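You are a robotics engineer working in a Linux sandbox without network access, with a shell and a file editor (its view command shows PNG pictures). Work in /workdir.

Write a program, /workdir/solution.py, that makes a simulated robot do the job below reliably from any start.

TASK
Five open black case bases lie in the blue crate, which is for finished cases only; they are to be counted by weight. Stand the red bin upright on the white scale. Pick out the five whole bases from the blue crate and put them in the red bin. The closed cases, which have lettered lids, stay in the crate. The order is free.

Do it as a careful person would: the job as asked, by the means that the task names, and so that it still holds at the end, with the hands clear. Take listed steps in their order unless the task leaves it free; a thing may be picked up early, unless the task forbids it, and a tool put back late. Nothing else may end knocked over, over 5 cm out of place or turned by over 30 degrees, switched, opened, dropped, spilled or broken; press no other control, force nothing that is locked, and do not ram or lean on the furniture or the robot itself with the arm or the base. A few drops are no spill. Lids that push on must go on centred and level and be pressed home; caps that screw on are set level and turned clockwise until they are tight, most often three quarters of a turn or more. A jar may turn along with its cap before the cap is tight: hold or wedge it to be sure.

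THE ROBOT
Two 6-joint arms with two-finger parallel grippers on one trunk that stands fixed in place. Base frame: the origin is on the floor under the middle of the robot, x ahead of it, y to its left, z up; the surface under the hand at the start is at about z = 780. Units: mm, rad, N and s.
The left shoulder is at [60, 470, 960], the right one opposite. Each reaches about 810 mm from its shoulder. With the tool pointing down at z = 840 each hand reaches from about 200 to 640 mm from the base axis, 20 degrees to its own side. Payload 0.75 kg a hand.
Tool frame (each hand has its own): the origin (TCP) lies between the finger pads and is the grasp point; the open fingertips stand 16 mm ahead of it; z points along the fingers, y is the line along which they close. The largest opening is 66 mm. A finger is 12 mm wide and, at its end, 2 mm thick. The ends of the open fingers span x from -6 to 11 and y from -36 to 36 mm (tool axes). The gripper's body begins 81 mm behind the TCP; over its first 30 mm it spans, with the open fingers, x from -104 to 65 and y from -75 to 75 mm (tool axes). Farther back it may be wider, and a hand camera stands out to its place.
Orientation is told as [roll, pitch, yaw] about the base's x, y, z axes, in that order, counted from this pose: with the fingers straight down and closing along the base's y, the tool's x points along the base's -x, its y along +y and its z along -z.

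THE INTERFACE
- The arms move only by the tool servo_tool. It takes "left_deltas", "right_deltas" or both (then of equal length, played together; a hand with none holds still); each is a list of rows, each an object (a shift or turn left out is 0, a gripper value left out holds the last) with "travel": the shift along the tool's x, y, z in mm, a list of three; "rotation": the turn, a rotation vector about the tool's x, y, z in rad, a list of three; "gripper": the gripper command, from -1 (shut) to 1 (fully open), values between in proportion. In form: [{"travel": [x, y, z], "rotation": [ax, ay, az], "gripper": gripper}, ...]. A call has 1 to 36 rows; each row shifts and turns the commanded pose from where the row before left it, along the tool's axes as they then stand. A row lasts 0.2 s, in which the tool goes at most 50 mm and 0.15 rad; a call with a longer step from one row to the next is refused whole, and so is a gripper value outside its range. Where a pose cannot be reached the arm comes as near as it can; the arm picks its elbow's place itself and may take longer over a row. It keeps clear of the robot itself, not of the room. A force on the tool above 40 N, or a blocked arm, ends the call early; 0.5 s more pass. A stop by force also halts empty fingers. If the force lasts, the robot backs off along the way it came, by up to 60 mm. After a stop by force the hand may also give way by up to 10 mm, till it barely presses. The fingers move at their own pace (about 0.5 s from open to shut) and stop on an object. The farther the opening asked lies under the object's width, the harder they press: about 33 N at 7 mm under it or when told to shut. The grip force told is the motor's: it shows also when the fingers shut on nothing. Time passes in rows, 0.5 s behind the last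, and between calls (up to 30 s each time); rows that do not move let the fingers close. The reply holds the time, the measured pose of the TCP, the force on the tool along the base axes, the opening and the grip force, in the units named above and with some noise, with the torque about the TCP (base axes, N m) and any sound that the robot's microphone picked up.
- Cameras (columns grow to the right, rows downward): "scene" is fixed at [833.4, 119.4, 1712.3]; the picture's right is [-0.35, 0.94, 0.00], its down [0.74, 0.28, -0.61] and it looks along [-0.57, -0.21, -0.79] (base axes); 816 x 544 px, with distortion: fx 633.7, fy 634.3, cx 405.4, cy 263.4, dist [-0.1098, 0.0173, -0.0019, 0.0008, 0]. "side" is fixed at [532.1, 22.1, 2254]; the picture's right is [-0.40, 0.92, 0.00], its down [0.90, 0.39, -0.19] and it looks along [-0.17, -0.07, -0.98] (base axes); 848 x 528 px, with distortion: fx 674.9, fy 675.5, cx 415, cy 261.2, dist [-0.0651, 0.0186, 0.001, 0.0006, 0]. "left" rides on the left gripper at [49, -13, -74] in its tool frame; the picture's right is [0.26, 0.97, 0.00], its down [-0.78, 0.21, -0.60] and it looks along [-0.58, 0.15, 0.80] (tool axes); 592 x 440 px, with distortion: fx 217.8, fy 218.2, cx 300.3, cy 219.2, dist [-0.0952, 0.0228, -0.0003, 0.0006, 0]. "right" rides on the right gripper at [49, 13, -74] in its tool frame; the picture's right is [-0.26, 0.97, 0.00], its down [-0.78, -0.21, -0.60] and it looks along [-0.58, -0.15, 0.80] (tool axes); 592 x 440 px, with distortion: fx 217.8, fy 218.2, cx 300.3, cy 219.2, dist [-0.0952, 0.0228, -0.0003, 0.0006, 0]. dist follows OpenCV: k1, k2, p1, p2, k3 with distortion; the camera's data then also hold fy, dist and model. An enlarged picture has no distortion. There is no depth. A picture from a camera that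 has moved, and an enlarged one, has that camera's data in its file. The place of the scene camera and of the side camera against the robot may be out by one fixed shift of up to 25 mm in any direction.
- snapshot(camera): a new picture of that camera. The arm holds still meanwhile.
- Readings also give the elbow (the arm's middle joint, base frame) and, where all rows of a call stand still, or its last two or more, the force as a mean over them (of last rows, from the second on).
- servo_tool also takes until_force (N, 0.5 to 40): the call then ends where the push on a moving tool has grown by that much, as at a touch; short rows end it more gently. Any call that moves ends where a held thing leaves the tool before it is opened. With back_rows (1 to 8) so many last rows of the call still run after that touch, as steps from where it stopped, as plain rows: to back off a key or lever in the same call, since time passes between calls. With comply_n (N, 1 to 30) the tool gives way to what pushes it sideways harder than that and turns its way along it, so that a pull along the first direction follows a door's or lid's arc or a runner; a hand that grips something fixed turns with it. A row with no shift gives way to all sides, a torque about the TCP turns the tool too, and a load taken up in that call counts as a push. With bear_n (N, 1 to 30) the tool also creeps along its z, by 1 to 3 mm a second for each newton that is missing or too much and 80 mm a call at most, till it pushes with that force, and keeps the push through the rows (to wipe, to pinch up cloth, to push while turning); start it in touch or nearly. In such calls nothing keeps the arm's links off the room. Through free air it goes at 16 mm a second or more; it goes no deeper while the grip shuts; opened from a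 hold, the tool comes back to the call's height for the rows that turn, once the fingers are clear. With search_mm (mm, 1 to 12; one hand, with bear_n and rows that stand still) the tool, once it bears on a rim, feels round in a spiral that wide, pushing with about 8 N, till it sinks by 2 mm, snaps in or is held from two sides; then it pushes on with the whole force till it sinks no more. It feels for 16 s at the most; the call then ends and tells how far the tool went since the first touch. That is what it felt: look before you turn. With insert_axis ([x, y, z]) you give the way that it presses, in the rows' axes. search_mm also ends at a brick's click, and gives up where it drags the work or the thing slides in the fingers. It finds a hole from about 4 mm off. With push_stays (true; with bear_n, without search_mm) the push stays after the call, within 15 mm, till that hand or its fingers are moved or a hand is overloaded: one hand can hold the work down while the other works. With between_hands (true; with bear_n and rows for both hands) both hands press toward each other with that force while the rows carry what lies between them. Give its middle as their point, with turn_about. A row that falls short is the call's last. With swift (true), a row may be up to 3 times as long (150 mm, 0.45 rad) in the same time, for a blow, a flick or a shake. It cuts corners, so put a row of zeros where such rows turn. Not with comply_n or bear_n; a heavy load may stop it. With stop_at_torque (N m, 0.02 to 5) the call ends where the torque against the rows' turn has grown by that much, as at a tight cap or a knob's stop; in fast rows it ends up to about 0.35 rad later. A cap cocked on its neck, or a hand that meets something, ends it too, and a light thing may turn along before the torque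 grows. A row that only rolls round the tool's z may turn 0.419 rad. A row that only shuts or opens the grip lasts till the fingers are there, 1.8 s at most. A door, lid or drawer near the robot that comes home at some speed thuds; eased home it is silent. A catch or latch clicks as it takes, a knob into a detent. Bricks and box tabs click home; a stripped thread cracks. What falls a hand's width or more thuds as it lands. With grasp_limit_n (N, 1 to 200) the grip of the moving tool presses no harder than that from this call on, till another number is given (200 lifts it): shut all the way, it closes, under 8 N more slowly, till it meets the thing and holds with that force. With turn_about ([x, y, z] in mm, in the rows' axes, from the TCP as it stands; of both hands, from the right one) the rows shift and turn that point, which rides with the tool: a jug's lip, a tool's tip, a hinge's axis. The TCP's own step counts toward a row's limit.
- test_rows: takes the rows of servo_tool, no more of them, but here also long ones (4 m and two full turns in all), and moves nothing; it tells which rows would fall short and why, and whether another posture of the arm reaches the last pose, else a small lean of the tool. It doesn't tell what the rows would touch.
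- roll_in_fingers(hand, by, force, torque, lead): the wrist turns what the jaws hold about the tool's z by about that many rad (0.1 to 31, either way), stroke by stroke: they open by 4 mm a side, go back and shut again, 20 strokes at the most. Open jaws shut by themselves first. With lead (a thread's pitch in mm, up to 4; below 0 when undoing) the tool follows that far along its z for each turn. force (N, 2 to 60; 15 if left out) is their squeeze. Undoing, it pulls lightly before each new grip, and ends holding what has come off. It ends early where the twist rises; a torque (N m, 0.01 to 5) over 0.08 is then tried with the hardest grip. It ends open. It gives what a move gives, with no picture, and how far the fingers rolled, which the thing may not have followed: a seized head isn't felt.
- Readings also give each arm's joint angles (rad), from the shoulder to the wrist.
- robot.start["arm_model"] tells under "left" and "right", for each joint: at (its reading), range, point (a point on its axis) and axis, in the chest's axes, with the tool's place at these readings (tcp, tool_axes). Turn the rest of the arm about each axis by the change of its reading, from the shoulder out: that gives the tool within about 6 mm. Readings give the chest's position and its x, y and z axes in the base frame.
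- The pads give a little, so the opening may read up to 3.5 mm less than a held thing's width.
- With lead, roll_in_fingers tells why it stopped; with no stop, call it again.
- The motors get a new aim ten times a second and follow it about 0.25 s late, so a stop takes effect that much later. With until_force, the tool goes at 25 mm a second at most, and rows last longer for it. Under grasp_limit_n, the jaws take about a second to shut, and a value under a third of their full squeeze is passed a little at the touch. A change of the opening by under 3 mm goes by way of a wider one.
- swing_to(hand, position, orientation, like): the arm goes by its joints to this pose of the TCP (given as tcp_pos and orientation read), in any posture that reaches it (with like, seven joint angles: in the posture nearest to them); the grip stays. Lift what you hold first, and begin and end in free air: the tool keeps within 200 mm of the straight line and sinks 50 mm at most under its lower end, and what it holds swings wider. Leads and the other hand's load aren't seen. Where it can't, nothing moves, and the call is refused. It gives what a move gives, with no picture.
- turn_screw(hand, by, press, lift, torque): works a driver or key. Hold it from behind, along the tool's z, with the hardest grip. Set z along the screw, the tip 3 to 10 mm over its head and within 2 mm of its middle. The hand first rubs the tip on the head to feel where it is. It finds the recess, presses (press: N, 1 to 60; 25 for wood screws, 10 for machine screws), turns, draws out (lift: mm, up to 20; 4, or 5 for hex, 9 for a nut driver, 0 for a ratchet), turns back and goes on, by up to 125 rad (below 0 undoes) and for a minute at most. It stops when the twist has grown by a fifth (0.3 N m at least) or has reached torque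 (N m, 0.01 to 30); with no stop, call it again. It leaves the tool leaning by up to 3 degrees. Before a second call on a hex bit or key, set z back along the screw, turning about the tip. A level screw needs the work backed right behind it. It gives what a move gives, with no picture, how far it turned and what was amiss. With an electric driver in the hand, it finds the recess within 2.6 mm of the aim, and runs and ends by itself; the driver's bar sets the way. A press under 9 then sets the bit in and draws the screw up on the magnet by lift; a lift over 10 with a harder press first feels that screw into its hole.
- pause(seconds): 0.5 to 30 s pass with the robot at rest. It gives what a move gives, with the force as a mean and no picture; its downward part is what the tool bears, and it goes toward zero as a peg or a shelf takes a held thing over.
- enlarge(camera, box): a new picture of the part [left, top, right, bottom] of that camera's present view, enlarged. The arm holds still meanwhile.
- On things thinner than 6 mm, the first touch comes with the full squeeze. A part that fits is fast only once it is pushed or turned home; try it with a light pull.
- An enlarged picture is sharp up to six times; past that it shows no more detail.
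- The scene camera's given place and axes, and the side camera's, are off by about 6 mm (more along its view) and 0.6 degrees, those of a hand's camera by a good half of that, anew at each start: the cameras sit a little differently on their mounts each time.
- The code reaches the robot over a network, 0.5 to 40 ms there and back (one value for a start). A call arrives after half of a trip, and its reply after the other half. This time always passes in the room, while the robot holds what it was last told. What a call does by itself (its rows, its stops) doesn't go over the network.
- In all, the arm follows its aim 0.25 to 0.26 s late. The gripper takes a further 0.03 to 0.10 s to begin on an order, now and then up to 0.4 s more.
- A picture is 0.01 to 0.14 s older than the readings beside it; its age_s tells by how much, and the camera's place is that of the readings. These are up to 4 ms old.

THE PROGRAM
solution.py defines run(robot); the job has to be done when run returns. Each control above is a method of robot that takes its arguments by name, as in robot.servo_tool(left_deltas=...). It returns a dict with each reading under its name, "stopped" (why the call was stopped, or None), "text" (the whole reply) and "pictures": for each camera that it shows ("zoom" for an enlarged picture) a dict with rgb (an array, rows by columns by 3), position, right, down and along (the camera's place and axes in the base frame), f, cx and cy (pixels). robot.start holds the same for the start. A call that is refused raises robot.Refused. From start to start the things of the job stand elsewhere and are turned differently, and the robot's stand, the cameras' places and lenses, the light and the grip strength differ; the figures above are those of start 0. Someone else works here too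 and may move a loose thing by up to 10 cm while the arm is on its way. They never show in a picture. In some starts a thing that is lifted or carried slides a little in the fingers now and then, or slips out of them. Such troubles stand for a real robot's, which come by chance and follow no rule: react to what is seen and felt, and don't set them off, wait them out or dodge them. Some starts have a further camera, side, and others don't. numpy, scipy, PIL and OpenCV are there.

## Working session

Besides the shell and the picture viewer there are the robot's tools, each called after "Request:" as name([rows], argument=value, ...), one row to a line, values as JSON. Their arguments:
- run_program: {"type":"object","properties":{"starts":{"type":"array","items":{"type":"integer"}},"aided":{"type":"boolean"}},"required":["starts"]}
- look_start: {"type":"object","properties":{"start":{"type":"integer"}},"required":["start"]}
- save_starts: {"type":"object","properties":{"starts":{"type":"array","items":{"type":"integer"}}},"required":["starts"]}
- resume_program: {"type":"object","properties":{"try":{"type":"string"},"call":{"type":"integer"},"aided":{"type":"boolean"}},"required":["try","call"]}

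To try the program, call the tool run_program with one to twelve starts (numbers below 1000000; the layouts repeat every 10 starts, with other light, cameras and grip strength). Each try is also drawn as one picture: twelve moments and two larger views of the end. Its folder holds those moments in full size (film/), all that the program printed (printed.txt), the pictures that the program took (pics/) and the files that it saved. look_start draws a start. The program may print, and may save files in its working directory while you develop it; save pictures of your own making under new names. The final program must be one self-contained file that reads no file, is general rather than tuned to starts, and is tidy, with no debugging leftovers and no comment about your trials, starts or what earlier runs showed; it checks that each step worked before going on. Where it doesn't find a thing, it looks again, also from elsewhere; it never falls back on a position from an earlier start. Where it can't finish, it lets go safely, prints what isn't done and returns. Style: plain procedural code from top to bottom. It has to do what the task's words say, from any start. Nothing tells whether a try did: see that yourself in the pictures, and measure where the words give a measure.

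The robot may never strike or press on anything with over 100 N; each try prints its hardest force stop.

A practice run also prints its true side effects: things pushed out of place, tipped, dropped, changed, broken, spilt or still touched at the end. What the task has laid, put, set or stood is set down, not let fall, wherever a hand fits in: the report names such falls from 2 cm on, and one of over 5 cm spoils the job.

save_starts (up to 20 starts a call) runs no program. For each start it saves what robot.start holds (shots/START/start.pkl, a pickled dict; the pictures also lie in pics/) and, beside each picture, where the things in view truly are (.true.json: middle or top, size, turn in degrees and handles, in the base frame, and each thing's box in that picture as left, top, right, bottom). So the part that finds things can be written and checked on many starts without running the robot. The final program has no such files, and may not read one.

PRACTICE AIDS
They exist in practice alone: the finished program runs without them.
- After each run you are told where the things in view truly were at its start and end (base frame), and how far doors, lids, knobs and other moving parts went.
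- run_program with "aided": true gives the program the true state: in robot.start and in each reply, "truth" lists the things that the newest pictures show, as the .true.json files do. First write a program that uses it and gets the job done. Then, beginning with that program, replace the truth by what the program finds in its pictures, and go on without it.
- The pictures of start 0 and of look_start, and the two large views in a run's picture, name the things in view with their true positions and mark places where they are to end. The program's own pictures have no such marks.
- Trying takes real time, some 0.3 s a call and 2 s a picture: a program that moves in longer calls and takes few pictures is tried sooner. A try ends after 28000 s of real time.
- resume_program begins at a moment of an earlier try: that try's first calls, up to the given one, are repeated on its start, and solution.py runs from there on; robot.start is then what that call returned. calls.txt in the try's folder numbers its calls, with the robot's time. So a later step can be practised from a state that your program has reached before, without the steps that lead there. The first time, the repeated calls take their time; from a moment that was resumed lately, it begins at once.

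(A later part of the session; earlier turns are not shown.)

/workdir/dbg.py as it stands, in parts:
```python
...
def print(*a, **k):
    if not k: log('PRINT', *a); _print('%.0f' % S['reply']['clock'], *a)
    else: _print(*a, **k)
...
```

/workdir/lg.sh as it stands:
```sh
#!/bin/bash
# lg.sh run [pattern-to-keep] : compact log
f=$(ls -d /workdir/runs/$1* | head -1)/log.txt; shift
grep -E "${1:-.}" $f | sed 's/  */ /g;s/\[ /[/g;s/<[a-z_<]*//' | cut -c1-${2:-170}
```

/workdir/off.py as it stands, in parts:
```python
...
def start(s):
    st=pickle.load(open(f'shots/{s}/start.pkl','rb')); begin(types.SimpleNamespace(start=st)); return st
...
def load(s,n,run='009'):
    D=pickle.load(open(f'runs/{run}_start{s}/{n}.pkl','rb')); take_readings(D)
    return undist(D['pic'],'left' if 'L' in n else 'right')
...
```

```bash
cd /workdir && grep -L side runs/01[5-8]*/log.txt; echo ---; ./lg.sh 018_start32 'PRINT|found|CHOOSE|SOUND|find_bases' 170; echo; ./lg.sh 018_start28 'PRINT|found|CHOOSE|SOUND|clear' 170; cat tr.py; ls runs/018_start32 | head -30
```

```text
---
 106 pics [26] find_bases look_into_bin 0
 136 pics [28, 30, 32, 34] find_bases survey_crate 6
 136 found base [62. -107.5 12.2 0.1 1.8] 1.52 p1 TE[-3. 2.1 0.2] t0
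 136 found base [-61.8 -109.5 8.4 0.7 2. ] 1.06 p3 TE[2.8 0.5 -3.6] t0
 136 found base [-67.6 9.7 7.8 0.7 0.5] 1.03 p5 TE[2.4 0.6 -4.2] t0
 136 found base [-65.6 108.6 11.8 3.9 2.2] 0.98 p12 TE[2.6 0.2 -1.2] t1
 136 found base [65.5 11.3 31.5 2.8 0.4] 0.60 p3 TE[-1.4 0.3 -5.5] t0
 136 found lid [60.6 123.1 28.7 1. 12.8] 0.47 p89 TE[-6.3 109.6 -8.6] t0
 136 CHOOSE [62. -107.5 12.2 -0. 2.8 -179.9] grasp [20. -36.7 7. ] [0. -8. -0.]
 173 pics [36] find_bases grip_base 1
 173 found base [66.6 -109.5 8.5 -0.1 0.9] 1.00 p9 TE[1.7 0.4 -3.5] t0
 190 SOUND ['heard: pop']
 247 CHOOSE [65.4 11.5 31.3 -0.6 -0. -177.2] grasp [20. -36.7 7. ] [0. -8. -0.]
 264 pics [45] find_bases grip_base 1
 264 found base [68.2 12.2 33.9 2.8 0.9] 1.00 p7 TE[1.3 1.1 -3.2] t0
 333 CHOOSE [-67.7 9.9 7.4 0.3 -0.4 0.7] grasp [20. -36.7 7. ] [0. -8. -0.]
 344 pics [54] find_bases grip_base 1
 344 found base [-70.5 10.2 8.1 0.6 1.5] 1.00 p5 TE[-0.7 1.2 -3.9] t0
 414 CHOOSE [-65.7 109.1 11.6 2. 0.9 3.9] grasp [12. -36.7 7. ] [0. -8. -0.]
 427 pics [63] find_bases grip_base 1
 427 found base [-69.7 108.4 10. 3. 2.4] 1.00 p7 TE[-1.2 0.4 -4. ] t1
 493 CHOOSE [-61.6 -108.8 8.3 3. 0.8 -179.2] grasp [0. -36.7 7. ] [0. -21.8 -0. ]
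 508 pics [72] find_bases grip_base 0
 508 PRINT Looking again, since the base is not where it was
 557 pics [80, 82, 84, 86] find_bases survey_crate 2
 557 found base [14.5 -86.8 9.4 1.2 2.9] 1.20 p2 TE[1.9 2. -2.6] t0
 557 found lid [60.3 123.3 29. 2.1 12.1] 0.31 p90 TE[48.5 210. 16.7] t0
 557 CHOOSE [14.5 -86.8 9.4 4.3 1.3 -178.7] grasp [0. -36.7 7. ] [0. -8. -0.]
 593 pics [88] find_bases grip_base 1
 593 found base [13.7 -87.7 8.6 0.5 1. ] 1.00 p11 TE[1.9 1.2 -3.4] t0
 660 PRINT Done: the bin stands on the scale with the five bases in it.

 67 PRINT Looking again, since the bin has been moved
 179 found base [66.4 -109.7 9.9 0.7 2.5] 2.59 p2 TE[1. 0.1 -2.1] t0
 179 found base [67. 11. 34.9 2.9 1.4] 2.09 p3 TE[0.8 0. -2.1] t0
 179 found base [-64.3 -110.4 7.8 0.2 1.1] 2.00 p3 TE[0.6 -0.6 -4.2] t0
 179 found base [-70.5 9.1 9.1 0.5 1. ] 1.96 p7 TE[-0.4 0.1 -2.9] t0
 179 found base [-67.3 108.7 12.1 2.9 3.2] 1.04 p14 TE[0.3 0.3 -0.9] t1
 179 found lid [59.3 120.8 33.1 0.1 10.1] 0.72 p127 TE[-7.3 108. -4. ] t0
 179 CHOOSE [66.4 -109.7 9.9 3.5 1.7 -179.2] grasp [27. -36.7 7. ] [0. -14.9 -0. ]
 216 found base [65.3 -109.5 11.6 0.2 1.1] 0.99 p7 TE[0.2 0.4 -0.4] t0
 231 SOUND ['heard: pop']
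 231 clear [3. 0. 0.]
 288 CHOOSE [67.5 11. 34.8 2.2 -0. -177.1] grasp [27. -36.7 7. ] [0. -14.9 -0. ]
 311 found base [66.4 11.7 36.4 2.9 0.6] 1.00 p7 TE[0.3 0.6 -0.6] t0
 325 clear [0. 0. 0.]
 382 CHOOSE [-69.9 9.4 9. -0.3 0.9 0.4] grasp [27. -36.7 7. ] [0. -14.9 -0. ]
 400 found base [-71.1 9.7 10.2 0.6 0.9] 1.00 p6 TE[-1.3 0.7 -1.8] t0
 415 clear [0. 0. 0.]
 471 CHOOSE [-64. -110.2 7.7 1.2 1.3 -179.9] grasp [-12. -36.7 7. ] [0. -14.9 -0. ]
 490 found base [-64.5 -110. 11.3 0.3 0.9] 1.00 p17 TE[0.7 -0.1 -0.7] t0
 505 clear [0. 0. 0.]
 560 CHOOSE [-66.5 108.8 11.9 2.2 -2.3 2.8] grasp [12. -36.7 7. ] [-180. 21.8 -0. ]
 576 found base [-67.9 110.3 12.7 2.9 0.5] 1.00 p14 TE[-0. 2.3 -1.3] t1
 591 clear [-3. -2. 0.]
 638 found base [-95.6 -299.2 110.1 -89.7 0.7] 0.87 p3 TE[-0.5 0.9 -1.9] t0
 654 PRINT Done: the bin stands on the scale with the five bases in it.
# tr.py run name : true motion of things over time
import pickle,sys,glob,numpy as np
C=pickle.load(open(glob.glob(f'runs/{sys.argv[1]}*/calls.pkl')[0],'rb')); t0,t1=(float(v) for v in (sys.argv[3:5] or (0,1e9)))
seen=set()
for n,k,r in C:
    new=[(t['name'][:14],*t.get('centre',t.get('top')),t.get('yaw'),t.get('tilt')) for t in r.get('truth',[]) if sys.argv[2] in t['name'] and t.get('centre',t.get('top'))[0]<620 and -450<t.get('centre',t.get('top'))[1]<450]
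    new=[x for x in new if x not in seen]; seen|=set(new)
    if new and t0<=r.get('clock',t0)<=t1: print(r.get('clock'),new)
calls.pkl
calls.txt
film
film.png
log.txt
o001.jpg
o002.jpg
o003.jpg
o004.jpg
o005.jpg
o006.jpg
o007.jpg
o008.jpg
o009.jpg
o010.jpg
o011.jpg
o012.jpg
o013.jpg
o014.jpg
o015.jpg
o016.jpg
o017.jpg
o018.jpg
o019.jpg
o020.jpg
o021.jpg
o022.jpg
o023.jpg
o024.jpg
o025.jpg
```

```bash
cd /workdir && for r in runs/01[5-8]*; do echo -n "$(basename $r):$(grep -c ' side ' $r/log.txt) "; done; echo; for s in shots/*; do echo -n "$(basename $s):$(ls $s/pics | grep -c side) "; done; echo; python3 tr.py 018_start32 "case" | cut -c1-260 | head -40; echo; python3 tr.py 018_start28 "lid" | cut -c1-260 | head -30
```

```text
015_start12:6 015_start15:8 015_start16:8 015_start17:8 016_start18:10 016_start19:8 016_start20:8 016_start21:8 016_start23:8 016_start24:8 017_start26:16 017_start27:16 018_start28:10 018_start29:8 018_start30:8 018_start31:8 018_start32:8 018_start33:10 018_start34:8 018_start35:8 
0:3 1:3 10:3 11:3 12:3 13:3 14:3 15:3 16:3 17:3 18:3 19:3 2:3 3:3 4:3 5:3 6:3 7:3 8:3 9:3 
0.0 [('case base', 475.0, 140.0, 803.0, 0.0, 0), ('case base', 340.0, 259.0, 803.0, 0.0, 0), ('case base', 345.0, 140.0, 803.0, 0.0, 0), ('case base', 477.0, 261.0, 828.0, 3.0, 0), ('case base', 342.0, 358.0, 804.0, 3.0, 1), ('finished case ', 410.0, 250.0, 86
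189.5 [('case base', 475.0, 139.0, 803.0, 0.0, 0), ('case base', 341.0, 358.0, 805.0, 3.0, 1), ('card case', 467.0, 364.0, 830.0, 1.0, 1), ('ribbed case li', 467.0, 365.0, 808.0, -1.0, 1), ('card case', 466.0, 365.0, 803.0, -1.0, 0), ('ribbed case li', 467.0, 
190.6 [('case base', 477.0, 139.0, 803.0, 0.0, 0)]
192.6 [('case base', 479.0, 141.0, 851.0, 0.0, 4)]
194.0 [('case base', 480.0, 141.0, 853.0, 0.0, 4)]
198.4 [('case base', 467.0, 164.0, 995.0, 0.0, 4)]
199.7 [('case base', 467.0, 164.0, 996.0, 0.0, 4)]
206.7 [('case base', 326.0, 135.0, 1019.0, 88.0, 16)]
209.2 [('case base', 327.0, -36.0, 1000.0, 87.0, 20)]
210.5 [('case base', 328.0, -36.0, 1000.0, 87.0, 20)]
214.0 [('case base', 326.0, -35.0, 1005.0, 87.0, 20)]
217.4 [('case base', 328.0, -38.0, 941.0, 88.0, 13)]
218.1 [('case base', 329.0, -38.0, 941.0, 88.0, 14)]
218.9 [('case base', 329.0, -37.0, 938.0, 88.0, 13)]
221.3 [('case base', 328.0, -38.0, 893.0, 88.0, 10)]
223.7 [('case base', 329.0, -37.0, 854.0, 89.0, 7)]
228.2 [('case base', 330.0, -37.0, 831.0, 89.0, 6)]
229.4 [('case base', 331.0, -38.0, 819.0, 89.0, 5)]
231.0 [('case base', 331.0, -39.0, 813.0, 89.0, 0)]
279.6 [('case base', 476.0, 260.0, 828.0, 3.0, 0), ('ribbed case li', 467.0, 271.0, 806.0, 2.0, 0), ('card case', 467.0, 271.0, 803.0, 2.0, 0)]
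280.3 [('case base', 475.0, 261.0, 829.0, 2.0, 1)]
282.3 [('case base', 475.0, 262.0, 879.0, 2.0, 3)]
283.7 [('case base', 475.0, 262.0, 880.0, 2.0, 3)]
287.0 [('case base', 462.0, 261.0, 993.0, 3.0, 3)]
288.3 [('case base', 463.0, 261.0, 994.0, 3.0, 3)]
296.2 [('case base', 325.0, 133.0, 1012.0, 88.0, 15)]
298.7 [('case base', 326.0, -34.0, 995.0, 88.0, 14)]
300.0 [('case base', 327.0, -35.0, 995.0, 88.0, 14)]
302.8 [('case base', 327.0, -36.0, 999.0, 88.0, 14)]
305.1 [('case base', 327.0, -38.0, 958.0, 88.0, 9)]
307.5 [('case base', 329.0, -41.0, 909.0, 89.0, 6)]
308.2 [('case base', 329.0, -37.0, 904.0, 89.0, 5)]
310.0 [('case base', 327.0, -36.0, 869.0, 89.0, 3)]
310.9 [('case base', 329.0, -39.0, 866.0, 89.0, 3)]
312.2 [('case base', 330.0, -39.0, 866.0, 89.0, 4)]
314.6 [('case base', 329.0, -37.0, 849.0, 89.0, 2)]
315.7 [('case base', 331.0, -37.0, 837.0, 89.0, 2)]
317.2 [('case base', 331.0, -40.0, 813.0, 89.0, 0), ('case base', 331.0, -38.0, 836.0, 89.0, 0)]
318.6 [('case base', 331.0, -37.0, 836.0, 89.0, 0)]
353.3 [('case base', 422.0, 161.0, 803.0, 0.0, 0)]

0.0 [('ribbed case li', 466.0, 221.0, 806.0, 2.0, 0), ('ribbed case li', 466.0, 314.0, 831.0, 1.0, 0), ('ribbed case li', 467.0, 315.0, 806.0, -1.0, 0)]
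230.8 [('ribbed case li', 467.0, 315.0, 808.0, -1.0, 1), ('ribbed case li', 467.0, 314.0, 833.0, 1.0, 1)]
544.0 [('ribbed case li', 467.0, 222.0, 806.0, 2.0, 0), ('ribbed case li', 467.0, 315.0, 833.0, 1.0, 1), ('ribbed case li', 467.0, 316.0, 808.0, -1.0, 1)]
547.9 [('ribbed case li', 467.0, 316.0, 833.0, 1.0, 1)]
593.3 [('ribbed case li', 467.0, 316.0, 808.0, -1.0, 2), ('ribbed case li', 467.0, 315.0, 833.0, 1.0, 2)]
595.4 [('ribbed case li', 465.0, 315.0, 832.0, -3.0, 25), ('ribbed case li', 484.0, 314.0, 851.0, 0.0, 25)]
600.8 [('ribbed case li', 474.0, 313.0, 832.0, 0.0, 0), ('ribbed case li', 457.0, 313.0, 807.0, -1.0, 0)]
```

```bash
cd /workdir && awk '$1>=560 && $1<=605' runs/018_start28/log.txt | cut -c1-220; python3 tr.py 018_start28 "case" 540 605 | cut -c1-400; python3 tr.py 018_start28 "case" 0 0 | cut -c1-900
```

```text
 560 pic 82 fit_base look_into_bin<fill_bin<run [314.8 -89.  867.  -88.8   0.4] 0.81  TE[ 0.8 -0.7 -4. ] t0
 560 CHOOSE [-66.5 108.8  11.9   2.2  -2.3   2.8] grasp [ 12.  -36.7   7. ] [-180.    21.8   -0. ]
 564 open left 66 65.4 0.1
 573 mv l aim<grip_base<fill_bin [331. 296. 995.] d348 err [-1.7  0.8  4.7 -1.4 -0.1  0.2] F [12. -9.  4.] q3 1.92
 575 pic 83 left sight<grip_base<fill_bin  | crate 36/52 d[-0.2  0.2  0.3 -0.  -0.   0. ]
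 576 pics [84] find_bases grip_base<fill_bin<run 1
 576    found base [-67.9 110.3  12.7   2.9   0.5] 1.00 p14  TE[-0.   2.3 -1.3] t1
 580 open left 20.0 20.4 0.1
 582 mv l grip_base<fill_bin<run [356. 272. 995.] d38 err [-0.3  0.6  1.  -0.6 -0.2 -0.1] F [-14.   8.  -4.] q3 1.57
 584 mv l grip_base<fill_bin<run [356. 272. 896.] d100 err [-1.6  0.   2.6 -0.3 -0.1  0.2] F [ 3. -1.  6.] q3 1.76
 586 mv l settle<grip_base<fill_bin [356. 272. 848.] d51 err [-2.3 -0.3 -1.2 -0.2  0.9 -0.1] F [ 1. -1.  5.] q3 1.80
 587 pic 85 left grip_base<fill_bin<run  | base 81/96 d[ 1.2 -0.4  0.9 -0.   0.2  0.1] at[338.9 308.1 793.6   3.5   0.3] TE[ 0.6  2.2 -0.6] t1
 588 mv l settle<grip_base<fill_bin [356. 272. 837.] d9 err [-0.1  0.5 -1.2 -0.   0.5  0.1] F [-12.   5.   3.] q3 1.80
 590 mv l grip_base<fill_bin<run [356. 272. 816.] d20 err [ 1.4  0.4 -1.9  0.1 -0.1  0. ] F [ 5. -2.  9.] q3 1.81
 591 mv l settle<grip_base<fill_bin [356. 272. 816.] d2 err [ 1.3  0.4 -1.9  0.2 -0.2  0. ] F [11. -5. -4.] q3 1.81
 591 clear [-3. -2.  0.]
 592 open left 0 1.4 24.7
 593 mv l grip_base<fill_bin<run [355. 271. 817.] d3 err [ 1.5  0.5 -0.6  0.  -0.5 -0.3] F [17. -7. -0.] q3 1.82
 595 mv l grip_base<fill_bin<run [355. 271. 870.] d54 err [-0.5  1.4 -3.4  0.5  0.3 -0.2] F [  1.  -0. -10.] q3 1.78
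 597 pic 86 HOLD grip_base<fill_bin<run depth 15.0 [17 67]  TE[ 1.5  2.8 -2. ] t1
 601 mv l bring_base<fill_bin<run [ 368.  250. 1004.] d140 err [-0.5  0.3 -3.2  0.6  0.1  0.1] F [ 1.  1. -9.] q3 1.43
 602 pic 87 HOLD bring_base<fill_bin<run depth 15.0 [14 67]  TE[ 1.5  2.8 -1.1] t2
 602 over 82 cost 0.1 base [ -0.6 -35.2 184.3 180.    8. ] L569
540.4 [('case base', 313.0, -85.0, 892.0, 90.0, 2)]
542.3 [('case base', 313.0, -87.0, 887.0, 90.0, 5)]
544.0 [('case base', 313.0, -85.0, 888.0, 91.0, 5), ('case base', 342.0, 309.0, 805.0, 3.0, 1), ('finished case ', 410.0, 201.0, 865.0, -90.0, 0), ('ribbed case li', 467.0, 222.0, 806.0, 2.0, 0), ('card case', 467.0, 222.0, 803.0, 2.0, 0), ('ribbed case li', 467.0, 315.0, 833.0, 1.0, 1), ('card case', 467.0, 315.0, 830.0, 1.0, 1), ('ribbed case li', 467.0, 316.0, 808.0, -1.0, 1), ('card case', 467
544.8 [('case base', 314.0, -84.0, 887.0, 91.0, 5)]
546.3 [('case base', 314.0, -85.0, 881.0, 90.0, 0)]
547.9 [('ribbed case li', 467.0, 316.0, 833.0, 1.0, 1)]
592.1 [('case base', 341.0, 308.0, 805.0, 2.0, 1)]
593.3 [('case base', 341.0, 308.0, 805.0, 2.0, 2), ('ribbed case li', 467.0, 316.0, 808.0, -1.0, 2), ('card case', 467.0, 315.0, 830.0, 1.0, 2), ('ribbed case li', 467.0, 315.0, 833.0, 1.0, 2)]
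595.4 [('case base', 339.0, 309.0, 856.0, 2.0, 1), ('ribbed case li', 465.0, 315.0, 832.0, -3.0, 25), ('card case', 462.0, 315.0, 824.0, -3.0, 20), ('card case', 483.0, 314.0, 848.0, 0.0, 25), ('ribbed case li', 484.0, 314.0, 851.0, 0.0, 25)]
596.7 [('case base', 339.0, 308.0, 857.0, 2.0, 1)]
600.8 [('case base', 352.0, 287.0, 991.0, 3.0, 2), ('ribbed case li', 474.0, 313.0, 832.0, 0.0, 0), ('card case', 474.0, 313.0, 829.0, 0.0, 0), ('ribbed case li', 457.0, 313.0, 807.0, -1.0, 0), ('card case', 457.0, 313.0, 803.0, -1.0, 0)]
602.1 [('case base', 353.0, 286.0, 992.0, 3.0, 2)]
0.0 [('case base', 475.0, 90.0, 803.0, 0.0, 0), ('case base', 340.0, 209.0, 803.0, 0.0, 0), ('case base', 345.0, 90.0, 803.0, 0.0, 0), ('case base', 476.0, 211.0, 828.0, 3.0, 0), ('case base', 342.0, 308.0, 804.0, 3.0, 1), ('finished case ', 410.0, 200.0, 865.0, -90.0, 0), ('ribbed case li', 466.0, 221.0, 806.0, 2.0, 0), ('card case', 466.0, 221.0, 803.0, 2.0, 0), ('ribbed case li', 466.0, 314.0, 831.0, 1.0, 0), ('card case', 466.0, 314.0, 829.0, 1.0, 0), ('ribbed case li', 467.0, 315.0, 806.0, -1.0, 0), ('card case', 467.0, 315.0, 804.0, -1.0, 0)]
```

```bash
cd /workdir && cat > mt.py <<'E'
# mt.py prefixes : max tilt and final shift of closed cases per run
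import pickle,sys,glob,numpy as np
for d in sorted(sum((glob.glob(f'runs/{p}*') for p in sys.argv[1:]),[])):
    try: C=pickle.load(open(d+'/calls.pkl','rb'))
    except Exception: continue
    ev=[]; first=None; last=None
    for n,k,r in C:
        L=[t for t in r.get('truth',[]) if 'ribbed' in t['name']]
        if len(L)==3:
            P=np.array(sorted([(t['centre'][2]>820,t['centre'][1],t['centre'][0]) for t in L]))
            first=P if first is None else first; last=P
        m=max([t.get('tilt') or 0 for t in L],default=0)
        if m>2: ev.append((r.get('clock'),m))
    print(d[5:],ev[:6],None if first is None else (last-first)[:,[2,1]].tolist())
E
python3 mt.py 015 016 017 018; for r in runs/01[5-8]*; do echo "$(basename $r) $(grep ' clear ' $r/log.txt | sed 's/.*clear//' | tr -d '\n')"; done
```

```text
015_start12 [(89.6, 169), (91.1, 169), (209.2, 169), (211.1, 169), (212.4, 169), (None, 169)] [[1.0, 0.0], [-1.0, 0.0], [0.0, 0.0]]
015_start15 [(105.1, 169), (106.2, 169), (None, 169), (None, 169), (108.5, 169), (109.2, 169)] [[0.0, 0.0], [-1.0, -1.0], [1.0, -1.0]]
015_start16 [(89.9, 169), (93.5, 169), (95.0, 169), (173.9, 169), (174.7, 169), (176.1, 169)] [[-2.0, 0.0], [-4.0, -1.0], [-3.0, 0.0]]
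015_start17 [(15.8, 169), (17.1, 169), (None, 169), (20.1, 169), (None, 169), (22.1, 169)] [[1.0, 0.0], [0.0, 0.0], [1.0, 0.0]]
016_start18 [(109.1, 169), (193.0, 169), (193.7, 169), (195.1, 169), (None, 169), (196.9, 169)] [[1.0, 0.0], [3.0, -1.0], [13.0, 0.0]]
016_start19 [(15.2, 169), (16.6, 169), (None, 169), (19.5, 169), (None, 169), (21.6, 169)] [[2.0, 0.0], [0.0, -1.0], [6.0, -1.0]]
016_start20 [(183.6, 169), (184.9, 169), (None, 169), (186.7, 169), (None, 169), (190.3, 169)] [[1.0, 0.0], [-1.0, 0.0], [0.0, 0.0]]
016_start21 [(104.5, 169), (105.5, 169), (None, 169), (None, 169), (108.0, 169), (108.8, 169)] [[1.0, 0.0], [1.0, -2.0], [6.0, -2.0]]
016_start23 [(102.3, 169), (103.3, 169), (None, 169), (None, 169), (105.8, 169), (106.6, 169)] [[2.0, 0.0], [1.0, -2.0], [8.0, -1.0]]
016_start24 [(100.2, 169), (101.2, 169), (None, 169), (None, 169), (189.4, 169), (None, 169)] [[0.0, 0.0], [0.0, 0.0], [4.0, 0.0]]
017_start26 [(208.5, 169), (209.3, 169), (210.7, 169), (None, 169), (212.5, 169), (None, 169)] [[-2.0, 0.0], [-2.0, -2.0], [4.0, -1.0]]
017_start27 [(242.1, 169), (247.9, 169), (249.3, 169), (None, 169), (250.7, 169), (252.2, 169)] [[0.0, 0.0], [-1.0, 0.0], [0.0, 0.0]]
018_start28 [(212.6, 169), (213.3, 169), (214.6, 169), (None, 169), (216.4, 169), (None, 169)] [[1.0, 1.0], [-10.0, -2.0], [8.0, -1.0]]
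018_start29 [(100.9, 169), (102.0, 169), (None, 169), (None, 169), (103.9, 169), (104.7, 169)] [[0.0, 0.0], [0.0, -1.0], [1.0, -1.0]]
018_start30 [(179.8, 169), (181.2, 169), (None, 169), (183.1, 169), (None, 169), (186.1, 169)] [[1.0, 0.0], [-1.0, -1.0], [0.0, 0.0]]
018_start31 [(103.4, 169), (104.4, 169), (None, 169), (None, 169), (106.5, 169), (107.6, 169)] [[0.0, 0.0], [-1.0, -2.0], [0.0, -2.0]]
018_start32 [(84.7, 169), (85.8, 169), (None, 169), (None, 169), (88.0, 169), (88.8, 169)] [[1.0, 0.0], [0.0, -1.0], [1.0, 0.0]]
018_start33 [(130.6, 169), (131.6, 169), (None, 169), (None, 169), (134.1, 169), (134.9, 169)] [[1.0, 0.0], [0.0, -1.0], [4.0, -1.0]]
018_start34 [(184.0, 169), (185.4, 169), (None, 169), (187.1, 169), (None, 169), (194.4, 169)] [[0.0, 0.0], [-1.0, -1.0], [0.0, 0.0]]
018_start35 [(105.9, 169), (107.0, 169), (None, 169), (None, 169), (109.2, 169), (110.0, 169)] [[1.0, 0.0], [0.0, -2.0], [1.0, -2.0]]
015_start12  [-1.  0.  0.] [3. 0. 0.] [ 0. -2.  0.] [-3. -2.  0.] [0. 0. 0.]
015_start15  [3. 0. 0.] [-1.  0.  0.] [ 0. -2.  0.] [-2. -4.  0.] [0. 0. 0.]
015_start16  [3. 0. 0.] [-2. -4.  0.] [0. 0. 0.] [0. 0. 0.] [-5. -4.  0.]
015_start17  [4. 0. 0.] [-2.  0.  0.] [-3. -2.  0.] [-1. -2.  0.] [0. 0. 0.]
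016_start18  [3. 0. 0.] [0. 0. 0.] [3. 0. 0.] [0. 0. 0.] [ 1. -2.  0.]
016_start19  [3. 0. 0.] [-1.  0.  0.] [ 1. -2.  0.] [ 0. -2.  0.] [0. 0. 0.]
016_start20  [3. 0. 0.] [0. 0. 0.] [-1. -4.  0.] [ 0. -4.  0.] [0. 0. 0.]
016_start21  [-1.  0.  0.] [ 0. -4.  0.] [ 1. -4.  0.] [0. 0. 0.]
016_start23  [0. 0. 0.] [ 1. -4.  0.] [ 2. -4.  0.] [-3.  0.  0.] [0. 0. 0.]
016_start24  [4. 0. 0.] [0. 0. 0.] [0. 0. 0.] [0. 0. 0.] [ 0. -2.  0.]
017_start26  [4. 0. 0.] [4. 0. 0.] [0. 0. 0.] [ 0. -4.  0.] [0. 0. 0.] [0. 0. 0.] [0. 0. 0.] [0. 0. 0.] [ 0. -4.  0.]
017_start27  [4. 0. 0.] [0. 0. 0.] [-3. -2.  0.] [0. 0. 0.] [-2. -4.  0.]
018_start28  [3. 0. 0.] [0. 0. 0.] [0. 0. 0.] [0. 0. 0.] [-3. -2.  0.]
018_start29  [0. 0. 0.] [2. 0. 0.] [-2.  0.  0.] [-1. -2.  0.] [0. 0. 0.]
018_start30  [3. 0. 0.] [0. 0. 0.] [-3. -2.  0.] [-2. -2.  0.] [0. 0. 0.]
018_start31  [3. 0. 0.] [0. 0. 0.] [-3. -2.  0.] [-2. -4.  0.] [0. 0. 0.]
018_start32  [4. 0. 0.] [0. 0. 0.] [-2. -2.  0.] [-1.  0.  0.] [0. 0. 0.]
018_start33  [0. 0. 0.] [-1. -4.  0.] [-2. -2.  0.] [-3.  0.  0.] [0. 0. 0.]
018_start34  [4. 0. 0.] [0. 0. 0.] [-2. -2.  0.] [0. 0. 0.] [-1. -2.  0.]
018_start35  [3. 0. 0.] [0. 0. 0.] [-2.  0.  0.] [-2. -4.  0.] [0. 0. 0.]
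```

```bash
cd /workdir && sed -i "s/if 'ribbed' in t\['name'\]\]/if 'ribbed' in t['name'] and t.get('tilt')!=169]/" mt.py && python3 mt.py 015 016 017 018; python3 - <<'E'
import pickle
C=pickle.load(open('/workdir/runs/018_start28/calls.pkl','rb'))
for t in C[0][2]['truth']: print({k:v for k,v in t.items() if k not in('box',)})
E
```

```text
015_start12 [] [[1.0, 0.0], [-1.0, 0.0], [0.0, 0.0]]
015_start15 [] [[0.0, 0.0], [-1.0, -1.0], [1.0, -1.0]]
015_start16 [] [[-2.0, 0.0], [-4.0, -1.0], [-3.0, 0.0]]
015_start17 [] [[1.0, 0.0], [0.0, 0.0], [1.0, 0.0]]
016_start18 [] [[1.0, 0.0], [3.0, -1.0], [13.0, 0.0]]
016_start19 [] [[2.0, 0.0], [0.0, -1.0], [6.0, -1.0]]
016_start20 [] [[1.0, 0.0], [-1.0, 0.0], [0.0, 0.0]]
016_start21 [] [[1.0, 0.0], [1.0, -2.0], [6.0, -2.0]]
016_start23 [] [[2.0, 0.0], [1.0, -2.0], [8.0, -1.0]]
016_start24 [] [[0.0, 0.0], [0.0, 0.0], [4.0, 0.0]]
017_start26 [] [[-2.0, 0.0], [-2.0, -2.0], [4.0, -1.0]]
017_start27 [] [[0.0, 0.0], [-1.0, 0.0], [0.0, 0.0]]
018_start28 [(595.4, 25), (596.7, 25), (None, 25)] [[1.0, 1.0], [-10.0, -2.0], [8.0, -1.0]]
018_start29 [] [[0.0, 0.0], [0.0, -1.0], [1.0, -1.0]]
018_start30 [] [[1.0, 0.0], [-1.0, -1.0], [0.0, 0.0]]
018_start31 [(456.4, 3)] [[0.0, 0.0], [-1.0, -2.0], [0.0, -2.0]]
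018_start32 [] [[1.0, 0.0], [0.0, -1.0], [1.0, 0.0]]
018_start33 [] [[1.0, 0.0], [0.0, -1.0], [4.0, -1.0]]
018_start34 [] [[0.0, 0.0], [-1.0, -1.0], [0.0, 0.0]]
018_start35 [] [[1.0, 0.0], [0.0, -2.0], [1.0, -2.0]]
{'name': 'parts bin', 'centre': [361.0, -410.0, 842.0], 'size': [150.0, 235.0, 125.0], 'yaw': 91.0, 'tilt': 0, 'foot_top_z': [780.0, 905.0], 'handles': [[475.0, -409.0, 845.0]]}
{'name': 'scale pan', 'top': [370.0, -92.0, 798.0], 'size': [146.0, 140.0], 'yaw': 0.0}
{'name': 'case base', 'centre': [475.0, 90.0, 803.0], 'size': [125.0, 80.0, 22.0], 'yaw': 0.0, 'tilt': 0, 'foot_top_z': [792.0, 814.0]}
{'name': 'case base', 'centre': [340.0, 209.0, 803.0], 'size': [125.0, 80.0, 22.0], 'yaw': 0.0, 'tilt': 0, 'foot_top_z': [792.0, 814.0]}
{'name': 'case base', 'centre': [345.0, 90.0, 803.0], 'size': [125.0, 80.0, 22.0], 'yaw': 0.0, 'tilt': 0, 'foot_top_z': [792.0, 814.0]}
{'name': 'case base', 'centre': [476.0, 211.0, 828.0], 'size': [125.0, 80.0, 22.0], 'yaw': 3.0, 'tilt': 0, 'foot_top_z': [817.0, 839.0]}
{'name': 'case base', 'centre': [342.0, 308.0, 804.0], 'size': [125.0, 80.0, 22.0], 'yaw': 3.0, 'tilt': 1, 'foot_top_z': [792.0, 816.0]}
{'name': 'finished case crate', 'centre': [410.0, 200.0, 865.0], 'size': [400.0, 300.0, 170.0], 'yaw': -90.0, 'tilt': 0, 'foot_top_z': [780.0, 950.0], 'handles': [[410.0, 395.0, 935.0], [410.0, 5.0, 935.0]]}
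{'name': 'scale', 'centre': [370.0, -110.0, 789.0], 'size': [170.0, 220.0, 18.0], 'yaw': 0.0, 'tilt': 0, 'foot_top_z': [780.0, 798.0]}
{'name': 'scale tare button', 'centre': [425.0, -196.0, 799.0], 'handles': [[425.0, -196.0, 801.0]], 'moves': 'slides', 'axis': [0.0, 0.0, -1.0], 'now': -0.0, 'shut_open': [0.0, 2.0]}
{'name': 'ribbed case lid', 'centre': [466.0, 221.0, 806.0], 'size': [125.0, 80.0, 22.0], 'yaw': 2.0, 'tilt': 0, 'foot_top_z': [795.0, 817.0]}
{'name': 'card case', 'centre': [466.0, 221.0, 803.0], 'size': [125.0, 80.0, 22.0], 'yaw': 2.0, 'tilt': 0, 'foot_top_z': [792.0, 814.0]}
{'name': 'ribbed case lid', 'centre': [466.0, 314.0, 831.0], 'size': [125.0, 80.0, 22.0], 'yaw': 1.0, 'tilt': 0, 'foot_top_z': [820.0, 843.0]}
{'name': 'card case', 'centre': [466.0, 314.0, 829.0], 'size': [125.0, 80.0, 22.0], 'yaw': 1.0, 'tilt': 0, 'foot_top_z': [817.0, 840.0]}
{'name': 'ribbed case lid', 'centre': [467.0, 315.0, 806.0], 'size': [125.0, 80.0, 22.0], 'yaw': -1.0, 'tilt': 0, 'foot_top_z': [795.0, 818.0]}
{'name': 'card case', 'centre': [467.0, 315.0, 804.0], 'size': [125.0, 80.0, 22.0], 'yaw': -1.0, 'tilt': 0, 'foot_top_z': [792.0, 815.0]}
```

```bash
cd /workdir && grep -h ' scene ' runs/01[5-8]*/log.txt | awk '{print $5, $7, ($8=="NO")?"NO":"ok"}' | sort | uniq -c; grep ' scene ' runs/01[5-8]*/log.txt | grep NO | cut -c1-150; grep -h ' scene ' runs/018*/log.txt | grep carry_bin | sed 's/.*| bin //' | awk '{split($1,a,"/"); printf "%.2f ", a[1]/a[2]}'; python3 - <<'E'
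import pickle,glob
for d in sorted(glob.glob('/workdir/shots/*'),key=lambda s:int(s.split('/')[-1])):
    s=pickle.load(open(d+'/start.pkl','rb')); print(d.split('/')[-1],{k:[round(x) for x in v['position']] for k,v in s['pictures'].items() if k in('scene','side')})
E
```

```text
     94 confirm<carry_bin<stand_bin bin ok
      2 confirm<grip_bin<stand_bin bin NO
     10 confirm<locate<fill_bin crate ok
      2 confirm<locate<place_bin bin NO
     72 confirm<locate<place_bin bin ok
      2 find_in<find<locate bin ok
     20 find_in<find<run bin ok
     20 find_in<find<run crate ok
     20 find_in<find<run scale ok
runs/018_start28/log.txt:  67 pic 17 scene confirm<grip_bin<stand_bin  | bin NO 35/399
runs/018_start28/log.txt:  73 pic 19 scene confirm<locate<place_bin  | bin NO 36/399
runs/018_start33/log.txt:  72 pic 17 scene confirm<grip_bin<stand_bin  | bin NO 96/417
runs/018_start33/log.txt:  81 pic 19 scene confirm<locate<place_bin  | bin NO 89/417
0.66 0.56 0.66 0.68 0.65 0.68 0.80 0.78 0.81 0.82 0.72 0.68 0.71 0.81 0.84 0.74 0.83 0.82 0.59 0.51 0.80 0.80 0.80 0.77 0.80 0.80 0.80 0.83 0.81 0.79 0.89 0.80 0.70 0.72 0.51 0.67 0.73 0.69 0 {'scene': [833, 119, 1712], 'side': [532, 22, 2254]}
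1 {'scene': [808, 406, 1636], 'side': [514, -84, 1892]}
2 {'scene': [822, 491, 1535], 'side': [586, -42, 1846]}
3 {'scene': [843, 484, 1513], 'side': [469, -31, 2252]}
4 {'scene': [885, -390, 1659], 'side': [676, -64, 2221]}
5 {'scene': [701, 351, 1750], 'side': [702, -108, 2224]}
6 {'scene': [869, 292, 1604], 'side': [484, -106, 1867]}
7 {'scene': [507, 536, 1642], 'side': [562, -200, 1875]}
8 {'scene': [870, 286, 1614], 'side': [559, -250, 1850]}
9 {'scene': [1107, -176, 1961], 'side': [412, -54, 2257]}
10 {'scene': [1020, 414, 1907], 'side': [519, 7, 1897]}
11 {'scene': [860, 407, 1589], 'side': [684, 168, 2196]}
12 {'scene': [704, 570, 1554], 'side': [481, -202, 1849]}
13 {'scene': [932, -337, 1644], 'side': [497, 11, 1892]}
14 {'scene': [801, 442, 1570], 'side': [627, 166, 2208]}
15 {'scene': [937, -47, 1696], 'side': [725, 203, 2192]}
16 {'scene': [871, 375, 1546], 'side': [534, 6, 1858]}
17 {'scene': [863, 76, 1716], 'side': [587, -106, 2237]}
18 {'scene': [848, -254, 1702], 'side': [573, -162, 2223]}
19 {'scene': [858, -184, 1706], 'side': [517, 248, 2213]}
```

```bash
cd /workdir && cat ed.py inj.py
```

```text
def sub(f,a,b,c=1):
    s=open(f).read(); assert a in s,(f,a); open(f,'w').write(s.replace(a,b,c))
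def between(f,a,b,new):
    s=open(f).read(); i=s.index(a); j=s.index(b,i) if b else len(s); open(f,'w').write(s[:i]+new+s[j:])
A,B,C,D,E,F,G=['src/'+n+'.py' for n in 'a_geometry b_model c_vision d_bases e_moves f_plan g_task'.split()]
# ---- fault injection, keyed by layout
INJ = {'carry': 0, 'bin': 0}
def layout():
    b = [t for t in S['robot'].start['truth'] if t['name'] == 'parts bin' and t['centre'][1] < 0][0]['centre']
    return int(np.argmin([np.hypot(b[0] - x, b[1] - y) for x, y in [(359,-397),(334,-365),(352,-304),(372,-381),(361,-402),(375,-409),(390,-344),(352,-382),(361,-410),(322,-327)]]))
def drop(hand):
    log('INJECT drop', hand); set_opening(hand, 8); set_opening(hand, 0); raise Trouble('injected drop')
@wrapf('move')
def i_move(old, hand, T, *a, **k):
    caller = inspect.stack()[2].function; L = layout() % 2
    if caller == 'bring_base' and S['places'].get('base', (None,))[0]:
        kind = {15: 'top', 25: 'mid', 20: 'over'}[a[0]]
        INJ['carry'] += kind == 'top'
        old(hand, T, *a, **k); act = PLAN[L].get((INJ['carry'], kind))
        if act == 'drop': drop(hand)
        if act == 'back': log('INJECT back'); raise Trouble('injected trouble')
        return
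    if hand == 'right' and S['places'].get('bin', (None,))[0] and not INJ['bin'] and BINDROP[L] is not None:
        here = pose('bin')[1, 3]; there = (T @ inverse(pose('right')) @ pose('bin'))[1, 3]; y = bin_goal()[1, 3] - BINDROP[L]
        if here < y < there:
            INJ['bin'] = 1; s = (y - here) / (there - here); T2 = T.copy(); T2[:3, 3] = pose('right')[:3, 3] * (1 - s) + T[:3, 3] * s
            old(hand, T2, *a, **k); drop(hand)
    old(hand, T, *a, **k)
PLAN = [{(1, 'top'): 'back', (3, 'top'): 'back', (5, 'over'): 'back', (7, 'mid'): 'back'}, {(1, 'top'): 'drop', (3, 'mid'): 'drop', (5, 'over'): 'drop'}]
BINDROP = [150, 90]
```

```bash
cd /workdir && grep -h 'open right 0 ' runs/01[5-8]*/log.txt | awk '{printf "%s/%s ", $5,$6}'; echo; grep -h 'open left 0 ' runs/01[5-8]*/log.txt | awk '{printf "%s ", $5}'; echo; python3 - <<'E'
import pickle,glob,numpy as np
for d in sorted(glob.glob('/workdir/runs/01[5-8]*')):
    C=pickle.load(open(d+'/calls.pkl','rb'))
    w=[r['right_grip_width'] for n,k,r in C if r.get('right_grasp_force',0)>10]
    sc={tuple(t['centre'])+(t['yaw'],) for n,k,r in C for t in r.get('truth',[]) if t['name'] in('scale','finished case crate') and t['centre'][0]<620}
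    print(d[-11:],min(w),max(w),sc)
E
```

```text
2.7/33.5 2.6/32.4 2.6/27.5 2.6/32.9 2.7/32.2 2.7/29.8 2.7/33.0 2.9/33.7 2.7/32.8 2.8/20.3 2.8/23.3 2.6/22.6 6.5/23.0 2.5/33.0 2.5/32.9 2.3/32.9 2.6/25.0 2.3/33.2 2.6/32.6 2.9/26.1 2.8/23.6 2.6/24.2 2.7/32.6 2.6/33.0 
1.0 1.1 0.9 0.8 1.2 1.1 1.3 1.1 1.2 0.8 0.9 1.2 1.0 0.9 0.9 1.0 0.8 1.1 1.1 1.1 1.0 0.9 0.9 1.0 1.0 1.1 1.0 1.0 1.0 1.1 1.1 0.9 0.8 1.1 1.0 0.9 1.2 1.0 0.7 1.0 1.3 0.8 1.0 0.7 1.4 1.4 1.1 1.1 1.2 1.3 1.3 1.3 1.4 1.2 1.3 1.5 1.0 0.9 1.1 0.0 1.0 0.9 0.0 0.9 1.2 0.3 1.1 1.3 1.1 0.9 1.4 1.2 0.7 1.0 1.1 1.0 1.0 1.0 1.0 1.1 1.0 1.1 1.1 1.0 1.1 1.2 1.3 1.4 1.5 1.4 1.2 1.6 1.5 1.3 1.1 1.3 1.1 1.0 1.0 0.9 1.0 1.0 1.0 1.1 1.0 0.7 
015_start12 2.7 3.1 {(370.0, -60.0, 789.0, 0.0), (410.0, 250.0, 865.0, -90.0)}
015_start15 2.5 2.6 {(370.0, -60.0, 789.0, 0.0), (410.0, 250.0, 865.0, -90.0)}
015_start16 2.6 2.6 {(370.0, -110.0, 789.0, 0.0), (410.0, 200.0, 865.0, -90.0), (407.0, 200.0, 865.0, -90.0), (409.0, 200.0, 865.0, -90.0)}
015_start17 2.6 2.8 {(370.0, -110.0, 789.0, 0.0), (410.0, 200.0, 865.0, -90.0)}
016_start18 2.6 2.7 {(370.0, -110.0, 789.0, 0.0), (410.0, 200.0, 865.0, -90.0)}
016_start19 2.7 2.7 {(370.0, -60.0, 789.0, 0.0), (410.0, 250.0, 865.0, -90.0)}
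016_start20 2.7 2.7 {(320.0, -110.0, 789.0, 0.0), (360.0, 200.0, 865.0, -90.0)}
016_start21 2.9 2.9 {(370.0, -60.0, 789.0, 0.0), (410.0, 250.0, 865.0, -90.0)}
016_start23 2.7 2.7 {(460.0, 200.0, 865.0, -90.0), (420.0, -110.0, 789.0, 0.0)}
016_start24 2.8 4.0 {(370.0, -110.0, 789.0, 0.0), (410.0, 200.0, 865.0, -90.0)}
017_start26 2.6 6.5 {(370.0, -110.0, 789.0, 0.0), (410.0, 200.0, 865.0, -90.0), (408.0, 200.0, 865.0, -90.0), (409.0, 200.0, 865.0, -90.0)}
017_start27 2.3 2.8 {(370.0, -110.0, 789.0, 0.0), (410.0, 200.0, 865.0, -90.0)}
018_start28 2.5 2.6 {(370.0, -110.0, 789.0, 0.0), (410.0, 200.0, 865.0, -90.0), (410.0, 201.0, 865.0, -90.0)}
018_start29 2.3 2.7 {(409.0, 250.0, 865.0, -90.0), (370.0, -60.0, 789.0, 0.0), (410.0, 250.0, 865.0, -90.0)}
018_start30 2.5 2.6 {(320.0, -110.0, 789.0, 0.0), (360.0, 200.0, 865.0, -90.0)}
018_start31 2.9 2.9 {(409.0, 250.0, 865.0, -90.0), (370.0, -60.0, 789.0, 0.0), (410.0, 250.0, 865.0, -90.0)}
018_start32 2.8 2.9 {(370.0, -60.0, 789.0, 0.0), (410.0, 250.0, 865.0, -90.0)}
018_start33 2.6 2.8 {(460.0, 200.0, 865.0, -90.0), (420.0, -110.0, 789.0, 0.0)}
018_start34 2.7 2.8 {(370.0, -110.0, 789.0, 0.0), (410.0, 200.0, 865.0, -90.0)}
018_start35 2.4 2.6 {(370.0, -60.0, 789.0, 0.0), (410.0, 250.0, 865.0, -90.0)}
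```

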